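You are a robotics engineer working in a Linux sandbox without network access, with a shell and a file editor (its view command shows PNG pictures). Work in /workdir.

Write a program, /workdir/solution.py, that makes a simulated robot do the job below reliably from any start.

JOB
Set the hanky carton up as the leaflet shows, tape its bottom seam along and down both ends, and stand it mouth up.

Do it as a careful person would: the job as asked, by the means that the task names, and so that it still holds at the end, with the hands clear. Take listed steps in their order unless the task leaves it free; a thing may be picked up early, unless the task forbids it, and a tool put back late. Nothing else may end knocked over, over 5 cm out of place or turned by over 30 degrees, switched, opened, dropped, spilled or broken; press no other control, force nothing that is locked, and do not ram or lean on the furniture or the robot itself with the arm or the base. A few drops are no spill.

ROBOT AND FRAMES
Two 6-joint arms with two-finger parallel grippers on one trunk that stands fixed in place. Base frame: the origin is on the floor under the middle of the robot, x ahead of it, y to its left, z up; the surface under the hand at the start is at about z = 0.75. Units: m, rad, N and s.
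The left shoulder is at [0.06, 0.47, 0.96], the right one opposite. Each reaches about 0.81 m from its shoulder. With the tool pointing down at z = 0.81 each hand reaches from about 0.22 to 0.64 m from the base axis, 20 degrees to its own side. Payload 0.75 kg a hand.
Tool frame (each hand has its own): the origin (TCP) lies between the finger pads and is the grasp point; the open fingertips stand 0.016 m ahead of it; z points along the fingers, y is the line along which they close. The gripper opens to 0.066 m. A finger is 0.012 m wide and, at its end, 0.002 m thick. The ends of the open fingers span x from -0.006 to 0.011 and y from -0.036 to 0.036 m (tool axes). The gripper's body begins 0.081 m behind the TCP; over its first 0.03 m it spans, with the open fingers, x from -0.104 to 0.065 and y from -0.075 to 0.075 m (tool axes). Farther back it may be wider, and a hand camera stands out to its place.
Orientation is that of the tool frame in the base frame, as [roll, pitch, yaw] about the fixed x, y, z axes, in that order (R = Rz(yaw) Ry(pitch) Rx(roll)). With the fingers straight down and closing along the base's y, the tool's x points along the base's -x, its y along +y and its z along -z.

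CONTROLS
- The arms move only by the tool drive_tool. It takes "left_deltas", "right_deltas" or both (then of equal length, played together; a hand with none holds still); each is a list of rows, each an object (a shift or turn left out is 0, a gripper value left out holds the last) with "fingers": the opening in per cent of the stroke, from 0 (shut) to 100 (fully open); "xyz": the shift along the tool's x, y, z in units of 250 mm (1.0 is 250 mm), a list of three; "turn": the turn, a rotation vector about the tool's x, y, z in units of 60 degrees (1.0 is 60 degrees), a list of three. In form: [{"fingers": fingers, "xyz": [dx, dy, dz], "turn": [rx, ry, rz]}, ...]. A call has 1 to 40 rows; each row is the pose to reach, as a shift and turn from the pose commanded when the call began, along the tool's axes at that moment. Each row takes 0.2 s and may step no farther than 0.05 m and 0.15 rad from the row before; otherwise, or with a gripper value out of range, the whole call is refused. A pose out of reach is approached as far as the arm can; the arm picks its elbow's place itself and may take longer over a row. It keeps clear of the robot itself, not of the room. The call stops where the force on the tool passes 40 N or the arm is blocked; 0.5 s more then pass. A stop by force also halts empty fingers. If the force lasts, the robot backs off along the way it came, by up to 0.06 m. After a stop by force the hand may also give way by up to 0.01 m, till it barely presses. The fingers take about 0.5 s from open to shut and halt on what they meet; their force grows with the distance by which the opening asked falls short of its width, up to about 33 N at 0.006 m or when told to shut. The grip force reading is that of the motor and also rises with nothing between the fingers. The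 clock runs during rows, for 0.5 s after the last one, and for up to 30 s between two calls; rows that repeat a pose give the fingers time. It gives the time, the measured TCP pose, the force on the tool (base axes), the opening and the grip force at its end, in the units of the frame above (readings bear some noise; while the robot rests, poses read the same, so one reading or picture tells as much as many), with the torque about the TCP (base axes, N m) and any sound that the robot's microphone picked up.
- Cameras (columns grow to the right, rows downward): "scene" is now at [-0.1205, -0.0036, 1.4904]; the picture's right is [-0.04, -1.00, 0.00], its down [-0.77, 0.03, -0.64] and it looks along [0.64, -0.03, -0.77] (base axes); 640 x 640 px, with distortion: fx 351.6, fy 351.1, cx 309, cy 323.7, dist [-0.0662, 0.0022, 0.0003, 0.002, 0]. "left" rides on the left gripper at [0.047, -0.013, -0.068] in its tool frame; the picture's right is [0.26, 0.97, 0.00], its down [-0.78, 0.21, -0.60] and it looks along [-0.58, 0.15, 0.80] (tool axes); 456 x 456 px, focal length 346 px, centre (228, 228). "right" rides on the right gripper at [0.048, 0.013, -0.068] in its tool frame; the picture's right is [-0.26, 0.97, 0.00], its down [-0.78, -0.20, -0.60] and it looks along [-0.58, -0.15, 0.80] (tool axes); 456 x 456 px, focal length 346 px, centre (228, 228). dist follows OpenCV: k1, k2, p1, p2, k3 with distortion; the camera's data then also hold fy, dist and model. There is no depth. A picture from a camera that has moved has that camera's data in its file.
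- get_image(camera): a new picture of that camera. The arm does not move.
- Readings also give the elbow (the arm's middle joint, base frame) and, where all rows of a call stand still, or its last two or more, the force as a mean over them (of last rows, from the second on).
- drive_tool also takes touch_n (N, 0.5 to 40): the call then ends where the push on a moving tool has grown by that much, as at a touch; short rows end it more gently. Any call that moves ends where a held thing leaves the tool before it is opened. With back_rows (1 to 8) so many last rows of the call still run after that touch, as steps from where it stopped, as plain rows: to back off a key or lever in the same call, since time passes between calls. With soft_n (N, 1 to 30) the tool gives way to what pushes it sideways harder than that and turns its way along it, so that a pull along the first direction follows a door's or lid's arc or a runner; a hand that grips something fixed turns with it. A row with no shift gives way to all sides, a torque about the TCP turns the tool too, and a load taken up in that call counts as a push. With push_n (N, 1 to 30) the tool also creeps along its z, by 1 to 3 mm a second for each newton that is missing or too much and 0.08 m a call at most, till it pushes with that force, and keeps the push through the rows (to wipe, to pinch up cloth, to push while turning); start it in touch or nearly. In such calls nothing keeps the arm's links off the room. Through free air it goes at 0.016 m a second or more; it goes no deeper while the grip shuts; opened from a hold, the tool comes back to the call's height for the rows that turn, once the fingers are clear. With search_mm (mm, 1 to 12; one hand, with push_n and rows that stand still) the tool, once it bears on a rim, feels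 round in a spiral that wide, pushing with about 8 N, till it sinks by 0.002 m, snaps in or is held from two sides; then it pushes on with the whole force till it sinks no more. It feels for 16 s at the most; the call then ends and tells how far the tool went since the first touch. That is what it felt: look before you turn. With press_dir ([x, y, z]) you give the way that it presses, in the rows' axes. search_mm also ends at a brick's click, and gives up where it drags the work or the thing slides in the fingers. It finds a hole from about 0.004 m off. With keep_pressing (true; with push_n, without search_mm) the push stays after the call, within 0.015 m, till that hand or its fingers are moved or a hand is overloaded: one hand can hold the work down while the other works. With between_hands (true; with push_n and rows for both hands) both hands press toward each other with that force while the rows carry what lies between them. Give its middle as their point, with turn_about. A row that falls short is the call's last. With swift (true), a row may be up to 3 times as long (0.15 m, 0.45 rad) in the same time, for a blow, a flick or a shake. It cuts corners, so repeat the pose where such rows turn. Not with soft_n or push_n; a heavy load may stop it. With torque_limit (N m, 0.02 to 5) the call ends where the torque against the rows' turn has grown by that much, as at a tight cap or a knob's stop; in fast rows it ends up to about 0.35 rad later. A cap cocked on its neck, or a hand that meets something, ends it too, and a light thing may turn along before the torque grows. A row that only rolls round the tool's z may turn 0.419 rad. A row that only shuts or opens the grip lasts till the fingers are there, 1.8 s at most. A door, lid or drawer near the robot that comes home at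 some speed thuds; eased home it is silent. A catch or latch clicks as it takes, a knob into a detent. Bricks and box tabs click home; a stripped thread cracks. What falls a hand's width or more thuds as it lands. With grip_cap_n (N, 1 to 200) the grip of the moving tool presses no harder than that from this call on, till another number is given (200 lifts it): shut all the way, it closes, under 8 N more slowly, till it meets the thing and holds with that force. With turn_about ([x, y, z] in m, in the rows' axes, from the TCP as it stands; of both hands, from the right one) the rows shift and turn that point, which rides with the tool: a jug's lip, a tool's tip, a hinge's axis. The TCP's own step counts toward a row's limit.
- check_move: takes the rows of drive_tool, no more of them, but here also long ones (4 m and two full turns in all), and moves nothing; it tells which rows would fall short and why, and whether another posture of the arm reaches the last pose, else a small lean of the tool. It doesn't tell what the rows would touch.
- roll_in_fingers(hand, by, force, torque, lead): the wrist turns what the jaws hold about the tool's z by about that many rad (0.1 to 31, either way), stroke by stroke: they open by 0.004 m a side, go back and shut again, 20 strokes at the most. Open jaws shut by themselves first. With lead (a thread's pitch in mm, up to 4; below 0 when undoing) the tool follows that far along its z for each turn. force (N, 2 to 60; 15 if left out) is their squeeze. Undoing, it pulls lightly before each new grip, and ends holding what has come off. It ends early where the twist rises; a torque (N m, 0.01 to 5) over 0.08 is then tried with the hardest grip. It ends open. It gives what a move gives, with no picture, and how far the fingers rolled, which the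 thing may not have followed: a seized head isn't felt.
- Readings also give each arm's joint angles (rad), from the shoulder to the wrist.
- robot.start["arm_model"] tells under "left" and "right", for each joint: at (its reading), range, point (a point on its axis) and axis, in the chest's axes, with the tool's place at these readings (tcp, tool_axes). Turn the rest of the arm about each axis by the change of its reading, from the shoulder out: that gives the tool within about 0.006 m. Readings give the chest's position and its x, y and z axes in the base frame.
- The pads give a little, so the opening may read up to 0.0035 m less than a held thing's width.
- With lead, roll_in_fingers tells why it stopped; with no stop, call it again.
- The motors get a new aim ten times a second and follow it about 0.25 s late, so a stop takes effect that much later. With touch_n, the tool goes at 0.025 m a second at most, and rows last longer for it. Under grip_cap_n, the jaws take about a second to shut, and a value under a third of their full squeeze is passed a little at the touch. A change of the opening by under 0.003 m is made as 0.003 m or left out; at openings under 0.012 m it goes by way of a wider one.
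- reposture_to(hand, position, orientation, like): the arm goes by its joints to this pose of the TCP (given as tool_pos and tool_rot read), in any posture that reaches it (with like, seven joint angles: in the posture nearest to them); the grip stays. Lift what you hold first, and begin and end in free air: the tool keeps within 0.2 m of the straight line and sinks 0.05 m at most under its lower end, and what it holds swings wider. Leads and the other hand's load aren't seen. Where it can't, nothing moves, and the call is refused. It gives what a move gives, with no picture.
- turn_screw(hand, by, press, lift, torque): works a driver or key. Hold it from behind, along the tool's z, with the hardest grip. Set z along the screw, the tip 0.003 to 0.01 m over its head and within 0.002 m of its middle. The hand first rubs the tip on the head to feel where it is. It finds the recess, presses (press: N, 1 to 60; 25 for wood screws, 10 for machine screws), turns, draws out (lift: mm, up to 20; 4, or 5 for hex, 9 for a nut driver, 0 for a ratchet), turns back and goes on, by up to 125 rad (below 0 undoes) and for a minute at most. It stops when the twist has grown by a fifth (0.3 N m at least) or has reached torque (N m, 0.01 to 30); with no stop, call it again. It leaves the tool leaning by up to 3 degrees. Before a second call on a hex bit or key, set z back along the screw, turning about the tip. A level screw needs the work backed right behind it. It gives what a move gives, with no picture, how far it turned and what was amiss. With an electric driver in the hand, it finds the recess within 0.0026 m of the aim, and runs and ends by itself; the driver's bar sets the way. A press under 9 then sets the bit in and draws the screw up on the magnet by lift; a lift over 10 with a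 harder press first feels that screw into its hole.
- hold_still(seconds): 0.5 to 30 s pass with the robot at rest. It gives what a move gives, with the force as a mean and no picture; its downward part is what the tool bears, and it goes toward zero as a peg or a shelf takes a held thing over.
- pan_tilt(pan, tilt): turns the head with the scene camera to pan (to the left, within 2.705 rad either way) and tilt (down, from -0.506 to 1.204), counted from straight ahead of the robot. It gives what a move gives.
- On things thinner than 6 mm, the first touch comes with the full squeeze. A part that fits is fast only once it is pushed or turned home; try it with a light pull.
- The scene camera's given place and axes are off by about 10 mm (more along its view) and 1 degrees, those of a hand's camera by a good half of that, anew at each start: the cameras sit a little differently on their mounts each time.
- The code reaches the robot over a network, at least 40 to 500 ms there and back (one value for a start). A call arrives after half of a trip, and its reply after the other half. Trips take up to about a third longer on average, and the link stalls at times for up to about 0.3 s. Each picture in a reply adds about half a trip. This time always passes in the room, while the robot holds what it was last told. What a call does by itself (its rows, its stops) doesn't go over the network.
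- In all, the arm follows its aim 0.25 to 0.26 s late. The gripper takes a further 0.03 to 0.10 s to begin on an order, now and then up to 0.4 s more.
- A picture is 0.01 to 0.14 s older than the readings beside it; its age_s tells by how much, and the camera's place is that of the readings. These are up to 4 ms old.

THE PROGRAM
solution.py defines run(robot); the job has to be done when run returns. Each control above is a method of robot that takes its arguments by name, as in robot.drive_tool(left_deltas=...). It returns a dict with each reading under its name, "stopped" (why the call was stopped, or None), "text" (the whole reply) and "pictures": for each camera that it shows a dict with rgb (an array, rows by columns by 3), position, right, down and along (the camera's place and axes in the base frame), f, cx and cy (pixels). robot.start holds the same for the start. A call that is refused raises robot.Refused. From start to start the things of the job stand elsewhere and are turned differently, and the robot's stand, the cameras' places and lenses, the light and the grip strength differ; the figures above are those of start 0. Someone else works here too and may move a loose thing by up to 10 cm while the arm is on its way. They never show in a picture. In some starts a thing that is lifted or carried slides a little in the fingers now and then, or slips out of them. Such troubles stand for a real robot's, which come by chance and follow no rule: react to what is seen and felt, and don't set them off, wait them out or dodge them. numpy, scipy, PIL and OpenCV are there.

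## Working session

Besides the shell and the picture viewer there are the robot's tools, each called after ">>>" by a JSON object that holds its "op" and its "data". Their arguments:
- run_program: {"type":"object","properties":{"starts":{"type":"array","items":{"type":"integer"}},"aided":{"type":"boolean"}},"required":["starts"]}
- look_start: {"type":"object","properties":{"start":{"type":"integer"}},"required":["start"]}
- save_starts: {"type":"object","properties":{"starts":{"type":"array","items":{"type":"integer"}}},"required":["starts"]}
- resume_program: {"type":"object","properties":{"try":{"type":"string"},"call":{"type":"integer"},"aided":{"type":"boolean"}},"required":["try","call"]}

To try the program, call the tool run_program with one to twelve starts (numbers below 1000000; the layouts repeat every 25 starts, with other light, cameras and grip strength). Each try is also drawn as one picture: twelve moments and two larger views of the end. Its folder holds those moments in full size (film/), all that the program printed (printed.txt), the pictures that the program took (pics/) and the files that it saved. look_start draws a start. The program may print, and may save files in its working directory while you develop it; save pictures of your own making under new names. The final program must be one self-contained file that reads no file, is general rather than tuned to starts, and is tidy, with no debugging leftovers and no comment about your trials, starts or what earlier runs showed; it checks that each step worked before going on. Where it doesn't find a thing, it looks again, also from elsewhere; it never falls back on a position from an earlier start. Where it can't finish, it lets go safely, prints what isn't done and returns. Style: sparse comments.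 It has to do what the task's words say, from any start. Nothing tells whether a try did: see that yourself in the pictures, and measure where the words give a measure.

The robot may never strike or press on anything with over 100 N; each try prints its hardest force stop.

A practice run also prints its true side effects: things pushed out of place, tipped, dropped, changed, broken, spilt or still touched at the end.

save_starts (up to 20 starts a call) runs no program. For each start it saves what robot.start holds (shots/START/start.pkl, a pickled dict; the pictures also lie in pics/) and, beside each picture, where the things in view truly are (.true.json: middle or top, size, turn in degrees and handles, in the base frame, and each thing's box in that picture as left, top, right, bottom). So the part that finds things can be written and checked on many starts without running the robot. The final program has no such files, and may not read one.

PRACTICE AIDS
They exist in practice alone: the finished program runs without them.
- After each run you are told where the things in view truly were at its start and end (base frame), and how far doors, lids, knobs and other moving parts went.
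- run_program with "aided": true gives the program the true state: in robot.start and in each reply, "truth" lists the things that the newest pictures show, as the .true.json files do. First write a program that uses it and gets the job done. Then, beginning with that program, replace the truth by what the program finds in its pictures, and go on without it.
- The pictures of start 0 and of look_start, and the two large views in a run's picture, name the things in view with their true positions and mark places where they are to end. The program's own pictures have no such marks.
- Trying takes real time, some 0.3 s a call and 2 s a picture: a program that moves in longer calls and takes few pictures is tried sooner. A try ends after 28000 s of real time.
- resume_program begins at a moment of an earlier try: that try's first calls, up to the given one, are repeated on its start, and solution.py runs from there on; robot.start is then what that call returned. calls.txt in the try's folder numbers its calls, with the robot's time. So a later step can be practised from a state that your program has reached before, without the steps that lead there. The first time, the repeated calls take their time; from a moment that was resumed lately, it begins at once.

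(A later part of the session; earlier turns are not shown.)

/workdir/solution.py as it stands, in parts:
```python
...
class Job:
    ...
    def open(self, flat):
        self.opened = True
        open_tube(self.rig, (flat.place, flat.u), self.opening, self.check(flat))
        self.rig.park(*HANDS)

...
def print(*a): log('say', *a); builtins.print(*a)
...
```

```bash
cd /workdir && cat f/50_open.py f/55_fold.py f/70_flip.py
```

```text
# ---------------------------------------------------------------- the flat carton

SPAN = LONG + SHORT
FINGER_EDGE = (-0.0045, 0, 0.012)


def fence(point, outward, tilt):
    """Both open fingertips side by side against an edge that faces outward."""
    return tool(point, frame(-Z - outward * np.tan(rad(tilt)), outward), FINGER_EDGE)


def at_edges(centre, axis, span, heights, tilts=(14, 14)):
    return {h: fence(centre + SIDE[h] * axis * span / 2 + Z * z, SIDE[h] * axis, t) for h, z, t in zip(HANDS, heights, tilts)}


def squeeze(rig, poses, force, **options):
    """Moves both hands while they press toward each other; gives the distance between them."""
    line = unit(np.subtract(*[p + R @ FINGER_EDGE for p, R in poses.values()]))
    rig.move(poses, push={h: SIDE[h] * force * line for h in HANDS}, **options)
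    return norm(np.subtract(*[p + R @ FINGER_EDGE for p, R in map(rig.pose, HANDS)]))


def uprights(centre, axis):
    """For each hand the most upright tilt at which it reaches its fold, or None."""
    def fits(h, tilt):
        return all(reachable({h: at_edges(centre, axis, SPAN + gap, (z, z), (tilt, tilt))[h]}, 0.008, 0.014)
                   for gap, z in ((0.05, 0.003), (0, 0), (0.04, 0.07)))

    return [next((t for t in (4, 9, 14, -2, -8) if fits(h, t)), None) for h in HANDS]


def catch_edges(rig, centre, axis, check):
    """Feels for the table, then closes in just above it; gives the heights and tilts."""
    tilts = uprights(centre, axis)

    def poses(gap, heights):
        return at_edges(centre, axis, SPAN + 2 * gap, heights, tilts)

    above = poses(0.02, (0.07, 0.07))
    rig.swing(above, OPEN, {h: [above[h][0] + 0.05 * Z - 0.04 * SIDE[h] * Y] for h in HANDS})
    check()
    rig.move(poses(0.022, (0.02, 0.02)), passes=1)
    rig.move(poses(0.022, (0.003, 0.003)), step=0.004, push={h: -3 * Z for h in HANDS})
    floor = np.array([(p + R @ FINGER_EDGE)[2] - TABLE for p, R in map(rig.pose, HANDS)])
    if floor.max() > 0.011:
        raise Trouble('a finger came down on the carton')
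    floor = np.maximum(floor, floor.max() - 0.003)
    for gap, up in ((0.026, 0.014), (0.018, 0.006), (0.011, 0.003), (0.005, 0.0015)):
        rig.move(poses(gap, floor + up), step=0.005)
    squeeze(rig, poses(-0.001, floor + 0.001), 1, step=0.004)
    if squeeze(rig, poses(-0.001, floor + 0.001), 4) < SPAN - 0.014:
        raise Trouble("the fingers missed the carton's edges")
    return floor, tilts


def askew(axis):
    return wrap(azimuth(axis) + np.pi / 2)


def can_open(centre, u, front):
    """Both hands have to reach the folds, with their fingertips behind the table's front edge."""
    nearest = centre[0] - (SPAN / 2 + 0.026) * abs(u[0]) - OPEN / 2
    return abs(askew(u)) < rad(30) and nearest > front and None not in uprights(centre, u)


def finger_on(hand, tip):
    """Fingers that lean the more the farther they reach, which keeps the wrist bent."""
    ahead = (tip - SHOULDER[hand]) * [1, 1, 0]
    return tool(tip, frame(np.interp(norm(ahead), (0.4, 0.6, 0.74), (0.05, 0.45, 1)) * unit(ahead) - Z, -X))


def drag_flat(rig, centre, u, goal, front, check):
    """Fingertips pressed on the flat carton slide it to the goal; if both hands reach it, they turn it crosswise there."""
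    def poses(place, angle, height):
        return {h: finger_on(h, np.r_[(place + rot(Z * angle) @ spot)[:2], FLAT_TOP + height]) for h, spot in spots.items()}

    turn, inset = np.clip(-askew(u), -rad(95), rad(95)), max(front + 0.105 - centre[0], 0) * X
    spots = {h: inset + SIDE[h] * 0.11 * heading(-np.pi / 2 - turn / 2) for h in HANDS}
    if not reachable(poses(centre, 0, 0), 0.03):
        hand = HANDS[int(centre[1] < 0)]
        turn, spots = 0, {hand: inset + 0.05 * heading(azimuth(SHOULDER[hand] - centre))}
    rig.swing(poses(centre, 0, 0.06), 0.02, {h: [p + 0.06 * Z] for h, (p, _) in poses(centre, 0, 0.06).items()})
    check()
    rig.move(poses(centre, 0, 0.015), passes=1)
    for place, angles in ((centre, [0]), (goal, np.linspace(0, turn, int(abs(turn) / 0.25) + 2))):
        stops = [poses(place, angle, 0.002) for angle in angles]
        rig.move({h: [stop[h] for stop in stops] for h in spots}, step=0.01, push={h: -4 * Z for h in spots})
    rig.move(poses(goal, turn, 0.004))
    rig.move(poses(goal, turn, 0.06))


def open_tube(rig, old, new, check):
    """Squeezes the two folds together until the tube is bent past square, so that it springs back to square."""
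    centre, u = new

    def tube(angle, slope, tilts):
        across = np.sqrt(LONG ** 2 + SHORT ** 2 + 2 * LONG * SHORT * np.cos(rad(angle)))
        rise = np.arcsin(SHORT * np.sin(rad(angle)) / across) - rad(slope)
        left = 0.015 + LONG * np.sin(rad(slope))
        return at_edges(centre, u, across * np.cos(rise), (left, left + across * np.sin(rise)), tilts)

    squeeze(rig, at_edges(*old, SPAN, *catch_edges(rig, *old, check)), 8)
    squeeze(rig, at_edges(*old, SPAN, (0.025, 0.028), (10, 10)), 9, step=0.006)
    for stand in [old] + stands(old, new, int(1 + abs(wrap(azimuth(u) - azimuth(old[1]))) / 0.2 + norm(centre - old[0]) / 0.1)):
        across = squeeze(rig, at_edges(*stand, SPAN, (0.07, 0.08), (14, 12)), 10, step=0.015)
    for tilts, force in (((18, 12), 13), ((22, 12), 16), ((27, 12), 17), ((30, 12), 19), ((30, 16), 21), ((30, 19), 21), ((30, 22), 21)):
        if across > SPAN - 0.008:
            across = squeeze(rig, at_edges(*new, SPAN, (0.075, 0.08), tilts), force)
    for step in ((45, 17, (28, 16)), (60, 21, (28, 19)), (75, 26, (30, 21)), (95, 33, (36, 21)), (115, 39, (43, 21)), (134, 42, (50, 21))):
        squeeze(rig, tube(*step), 13, step=0.008)
    for angle, slope, tilts, force in ((122, 32, (50, 28), 7), (110, 20, (50, 36), 4), (98, 8, (48, 42), 2)):
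        squeeze(rig, tube(angle, slope, tilts), force, step=0.01)
    rig.move({h: rig.by(h, SIDE[h] * 0.05 * u + 0.02 * Z) for h in HANDS}, step=0.015)


# ---------------------------------------------------------------- standing it up and folding

def on_flap(centre, u, back=0):
    v = np.cross(Z, u)
    R = frame(v * np.cos(rad(38)) - u * np.sin(rad(38)), u)
    return centre - (HIGH / 2 + FLAP - 0.022) * v + 0.03 * u + (SHORT / 2 + 0.0015 + back / 4) * Z - back * R[:, 2], R


def stand_up(rig, centre, u, place, along, check):
    """Pinches the lying tube's upper bottom flap and stands the tube on its top flaps."""
    (p, R), before, v = on_flap(centre, u), on_flap(centre, u, 0.06), np.cross(Z, u)
    if not reachable({'right': before}, 0.004, 0):
        raise Trouble('the lying carton is out of reach')
    rig.swing({'right': before}, 0.05, {'right': [before[0] + 0.06 * u - 0.02 * v + 0.1 * Z]}, -1)
    check()
    reach = p - centre
    rig.move({'right': (p, R)}, step=0.02, passes=1)
    rig.grip('right', 0)
    rig.move({'right': (p + 0.05 * Z, R)})
    turn = np.array([along, -Z, np.cross(Z, along)]).T @ np.array([u, v, Z])
    end = place + (HIGH / 2 + FLAP) * Z + turn @ reach
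    R = rot(along * rad(-4)) @ turn @ R
    end = end + 0.004 * np.cross(Z, along)
    high = (end + 0.04 * Z, R)
    rig.swing({'right': high}, via={'right': [p + 0.13 * Z, (p + end) / 2 + 0.11 * Z]})
    rig.move({'right': (end + 0.015 * Z, R)})
    rig.move({'right': (end, R)}, step=0.008)


def on_short(hand, place, u, angle, r):
    """The point of a short flap that is bent by angle, r from its crease."""
    out = SIDE[hand] * u
    return place + out * (LONG / 2 + 0.003 - r * np.sin(rad(angle))) + Z * (FLAP + HIGH - 0.003 + r * np.cos(rad(angle)))


def fold_short(rig, hand, place, u, width, asides):
    """Bends a short flap in with the farther fingertip, which keeps the given distances from the flap's middle."""
    out, v, other = SIDE[hand] * u, np.cross(Z, u), HANDS[hand == 'left']

    def pose(angle, lean, yaw, r, aside):
        R = frame(v * np.sin(rad(yaw)) - out * np.cos(rad(yaw)) - Z * np.tan(rad(lean)), -Z)
        return tool(on_short(hand, place, u, angle, r) + aside * v, R, (0.004, -SIDE[hand] * width / 2, TIP))

    start = pose(-40, 30, 24, 0.066, asides[0])
    rig.swing({hand: start}, width, {hand: [start[0] + 0.02 * out + 0.08 * Z]})
    rig.move({hand: pose(-9, 30, 24, 0.055, asides[0])}, passes=1)
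    rig.move({hand: pose(-3, 30, 24, 0.055, asides[1])}, step=0.008)
    for (angle, *rest, force), aside in zip(((10, 30, 24, 0.055, 3), (28, 32, 24, 0.054, 4), (50, 36, 22, 0.052, 4),
                                             (80, 44, 16, 0.048, 3), (108, 50, 6, 0.042, 0)), asides[2:]):
        normal = -out * np.cos(rad(angle)) - Z * np.sin(rad(angle))
        rig.move({hand: pose(angle, *rest, aside), other: rig.aim[other]}, step=0.01,
                 push={hand: force * normal, other: force * out * np.cos(rad(angle))})
    rig.move({hand: [pose(70, 50, 6, 0.05, aside), pose(15, 50, 6, 0.1, aside)]}, step=0.025)


def fold_first(rig, place, u):
    """The nearer finger runs outside the front flap and keeps the tube from shearing."""
    fold_short(rig, 'left', place, u, 0.058, (-0.036, -0.017, -0.014, -0.014, -0.015, -0.018, -0.022))


def fold_second(rig, place, u):
    """Pushes close to the wall that the other hand holds, where the push shears the tube least."""
    fold_short(rig, 'right', place, u, 0, (0.053, 0.053, 0.053, 0.051, 0.043, 0.03, 0.018))


def crease_shorts(rig, place, u, check):
    """Bends both short flaps far in and holds them there, so that they spring back no farther than level."""
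    v = np.cross(Z, u)

    def poses(angle, r, lean=0):
        return {h: tool(on_short(h, place, u, angle, r) + 0.01 * v, frame(-Z - SIDE[h] * u * np.tan(rad(lean)), -v)) for h in HANDS}

    rig.swing(poses(10, 0.085, 25), 0)
    check()
    rig.move(poses(35, 0.058, 15), passes=1)
    for k in ((70, 0.05, 5), (105, 0.04), (130, 0.034)):
        rig.move(poses(*k), step=0.012)
    for k, force in (((145, 0.03), 2), ((152, 0.029), 5)):
        rig.move(poses(*k), step=0.006, push={h: SIDE[h] * force * u for h in HANDS})
    rig.wait(2.5)
    rig.move(poses(125, 0.032), step=0.01)
    rig.move({h: [poses(70, 0.045, 7)[h], poses(25, 0.09, 20)[h]] for h in HANDS}, step=0.02)


def pinch(rig, hand, p, R, check):
    rig.swing({hand: (p + 0.015 * Z - 0.045 * R[:, 2], R)}, 0.05)
    check()
    rig.move({hand: (p, R)}, step=0.02, passes=1)
    rig.grip(hand, 0)


def hold_short(rig, hand, place, u, check):
    v = np.cross(Z, u)
    pinch(rig, hand, on_short(hand, place, u, 0, 0.05) - 0.01 * v, frame(0.25 * v - Z, -v), check)


def hold_back(rig, hand, place, u, check):
    R = rot(u * rad(-4)) @ frame(-Z * np.cos(rad(43)) - SIDE[hand] * u * np.sin(rad(43)), SIDE[hand] * u)
    pinch(rig, hand, place + SIDE[hand] * 0.04 * u + (SHORT / 2 + 0.005) * np.cross(Z, u) + (2 * FLAP + HIGH - 0.022) * Z, R, check)


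def let_go(rig, hand, u):
    rig.grip(hand, 0.03)
    rig.relax(hand)
    rig.move({hand: [rig.by(hand, 0.01 * Z - 0.045 * rig.aim[hand][1][:, 2]), rig.by(hand, 0.07 * Z + SIDE[hand] * 0.1 * u)]})


def carry(rig, hand, old, new):
    """Slides the pinched carton from one stand to another; a stand is its middle and its long axis."""
    p, R = rig.aim[hand]
    turn = rot(Z * wrap(azimuth(new[1]) - azimuth(old[1])))
    end = (new[0] + turn @ (p - old[0]), turn @ R)
    rig.move({hand: [(p + 0.008 * Z, R), (end[0] + 0.008 * Z, end[1]), end]}, step=0.015, passes=1)


def fold_long(rig, place, u, check):
    """Pushes both long flaps down, each always square to its face and harder where it sticks."""
    v = np.cross(Z, u)
    ahead = {'left': unit(u - 0.4 * v), 'right': unit(v - u)}
    crease = {h: place - SIDE[h] * v * (SHORT / 2 + 0.011) + Z * (FLAP + HIGH + 0.002) for h in HANDS}

    def ray(h, angle):
        return Z * np.cos(rad(angle)) + SIDE[h] * v * np.sin(rad(angle))

    def pose(h, angle, r, lead=0, back=0):
        tip = crease[h] + r * ray(h, angle) + lead * ray(h, angle + 90) - back * ahead[h]
        return tool(tip, frame(ahead[h] * np.cos(rad(50)) - Z * np.sin(rad(50)), -Z))

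    def bent(h):
        p, R = rig.pose(h)
        d = p + TIP * R[:, 2] - crease[h]
        return np.degrees(np.arctan2(SIDE[h] * v @ d, d[2]))

    rig.swing({h: pose(h, -18, 0.11, back=0.03) for h in HANDS}, 0.012)
    check()
    rig.move({h: pose(h, -25, 0.058) for h in HANDS}, passes=1)
    rig.move({h: pose(h, 0, 0.056) for h in HANDS}, step=0.01, push={h: 3 * ray(h, 90) for h in HANDS})
    angles, force = {h: bent(h) for h in HANDS}, {h: 4 for h in HANDS}
    while min(angles.values()) < 76 and max(force.values()) < 11:
        rig.move({h: pose(h, min(a, 76) + 4, 0.055 - 0.00008 * a, 0.011) for h, a in angles.items()}, step=0.008,
                 push={h: force[h] * ray(h, a + 90) for h, a in angles.items()})
        for h in HANDS:
            force[h] += 2 * (angles[h] < 76 and bent(h) < angles[h] + 5)
            angles[h] = bent(h)
    rig.move({h: [pose(h, a - 45, 0.05), pose(h, a - 70, 0.09, back=0.04)] for h, a in angles.items()}, step=0.02)
    if min(angles.values()) < 76:
        raise Trouble('the long flaps jam on the short ones')


# ---------------------------------------------------------------- turning it over

CORNER_HEIGHT = FLAP + 0.042


def at_corners(middle, axis, height, spin=0, gap=0):
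    """The open fingers of both hands astride two opposite upright edges."""
    tilt, poses = rad(27) * np.cos(spin), {}
    for h in HANDS:
        R = rot(axis * spin) @ frame(-SIDE[h] * axis * np.cos(tilt) - Z * np.sin(tilt), -Z)
        poses[h] = tool(middle + height * Z + SIDE[h] * (0.1035 + gap) * axis, R)
    return poses


def diagonal(u):
    return rot(-Z * rad(26)) @ u


def beside_corners(rig, place, u):
    poses = at_corners(place, diagonal(u), CORNER_HEIGHT, 0, 0.06)
    if not reachable(poses, 0.004, 0):
        raise Trouble("the carton's corners are out of reach")
    rig.swing(poses, OPEN, {h: [poses[h][0] + 0.14 * Z] for h in HANDS}, -1)


def lift_box(rig, old, new, over):
    """Takes the carton between both hands to a new stand of its diagonal; on the way it may be rolled over about it."""
    def bring(middle, axis, height, spin=0, force=6, **options):
        rig.move(at_corners(middle, axis, height, spin), push={h: -SIDE[h] * force * axis for h in HANDS}, **options)

    spin, low = (np.pi, LID - TABLE - CORNER_HEIGHT) if over else (0, CORNER_HEIGHT)
    rig.move(at_corners(*old, CORNER_HEIGHT, 0, 0.012), step=0.015, passes=1)
    for force in (3, 6):
        bring(*old, CORNER_HEIGHT, 0, force, step=0.004)
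    bring(*old, CORNER_HEIGHT + 0.02, step=0.005)
    for stand, height in zip(stands(old, new, 2), (0.15, 0.17) if over else (0.132, 0.132)):
        bring(*stand, height, step=0.012)
    for angle in np.linspace(0, spin, 1 + 6 * over)[1:]:
        bring(*new, 0.17, angle)
    bring(*new, low + 0.015, spin, step=0.015)
    bring(*new, low - 0.004, spin, step=0.004)
    bring(*new, low - 0.004, spin, 0)
    for up, gap, step in ((0.012, 0.025, 0.01), (0.06, 0.05, 0.02), (0.17, 0.08, 0.04)):
        rig.move(at_corners(*new, low + up, spin, gap), step=step)
    rig.park(*HANDS)
```

```bash
cd /workdir && python3 - <<'E'
p='f/00_head.py'; s=open(p).read()
if not s.startswith('"""'):
    s='"""Opens a flat carton, folds its bottom shut, tapes the seam and both ends, and stands it mouth up."""\n'+s
open(p,'w').write(s)
E
cat f/[0-8]*.py > solution.py && python3 - <<'E'
import ast,re,collections
src=open('/workdir/solution.py').read(); t=ast.parse(src)
words=collections.Counter(re.findall(r'[A-Za-z_]\w*',src))
names=set()
for n in ast.walk(t):
    if isinstance(n,(ast.FunctionDef,ast.ClassDef)): names.add(n.name)
    if isinstance(n,ast.Name) and isinstance(n.ctx,ast.Store): names.add(n.id)
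    if isinstance(n,ast.Attribute) and isinstance(n.ctx,ast.Store): names.add(n.attr)
    if isinstance(n,ast.alias): names.add((n.asname or n.name).split('.')[0])
print('once:',[n for n in names if words[n]<2])
for f in ast.walk(t):
    if isinstance(f,ast.FunctionDef):
        loads={n.id for n in ast.walk(f) if isinstance(n,ast.Name) and isinstance(n.ctx,ast.Load)}
        st={n.id for n in ast.walk(f) if isinstance(n,ast.Name) and isinstance(n.ctx,ast.Store)}|{a.arg for a in f.args.args}
        u=st-loads-{'_','self'}
        if u: print(f.name,u)
print(len(src),len(src.splitlines()),max(map(len,src.splitlines())))
print(re.findall(r'.*(?:open\(|pickle|truth|print\().*',src))
E
rm -rf f_old7; cp -r f f_old7
```

```text
once: []
78656 1647 143
['def can_open(centre, u, front):', '    def open(self, flat):', "            print('Not done: the tape does not run along the whole seam and down both ends.')", '            free = gun_gap(origin, G, carton.place, carton.u) > 0.068 and can_open(carton.place, carton.u, self.front)', "                print(f'Looking again, since {trouble}.')", "        print('The carton is set up, taped and stands mouth up.')", "        print(f'Not done: the carton is not taped and stood mouth up with the gun put back, since {trouble}.')"]
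```

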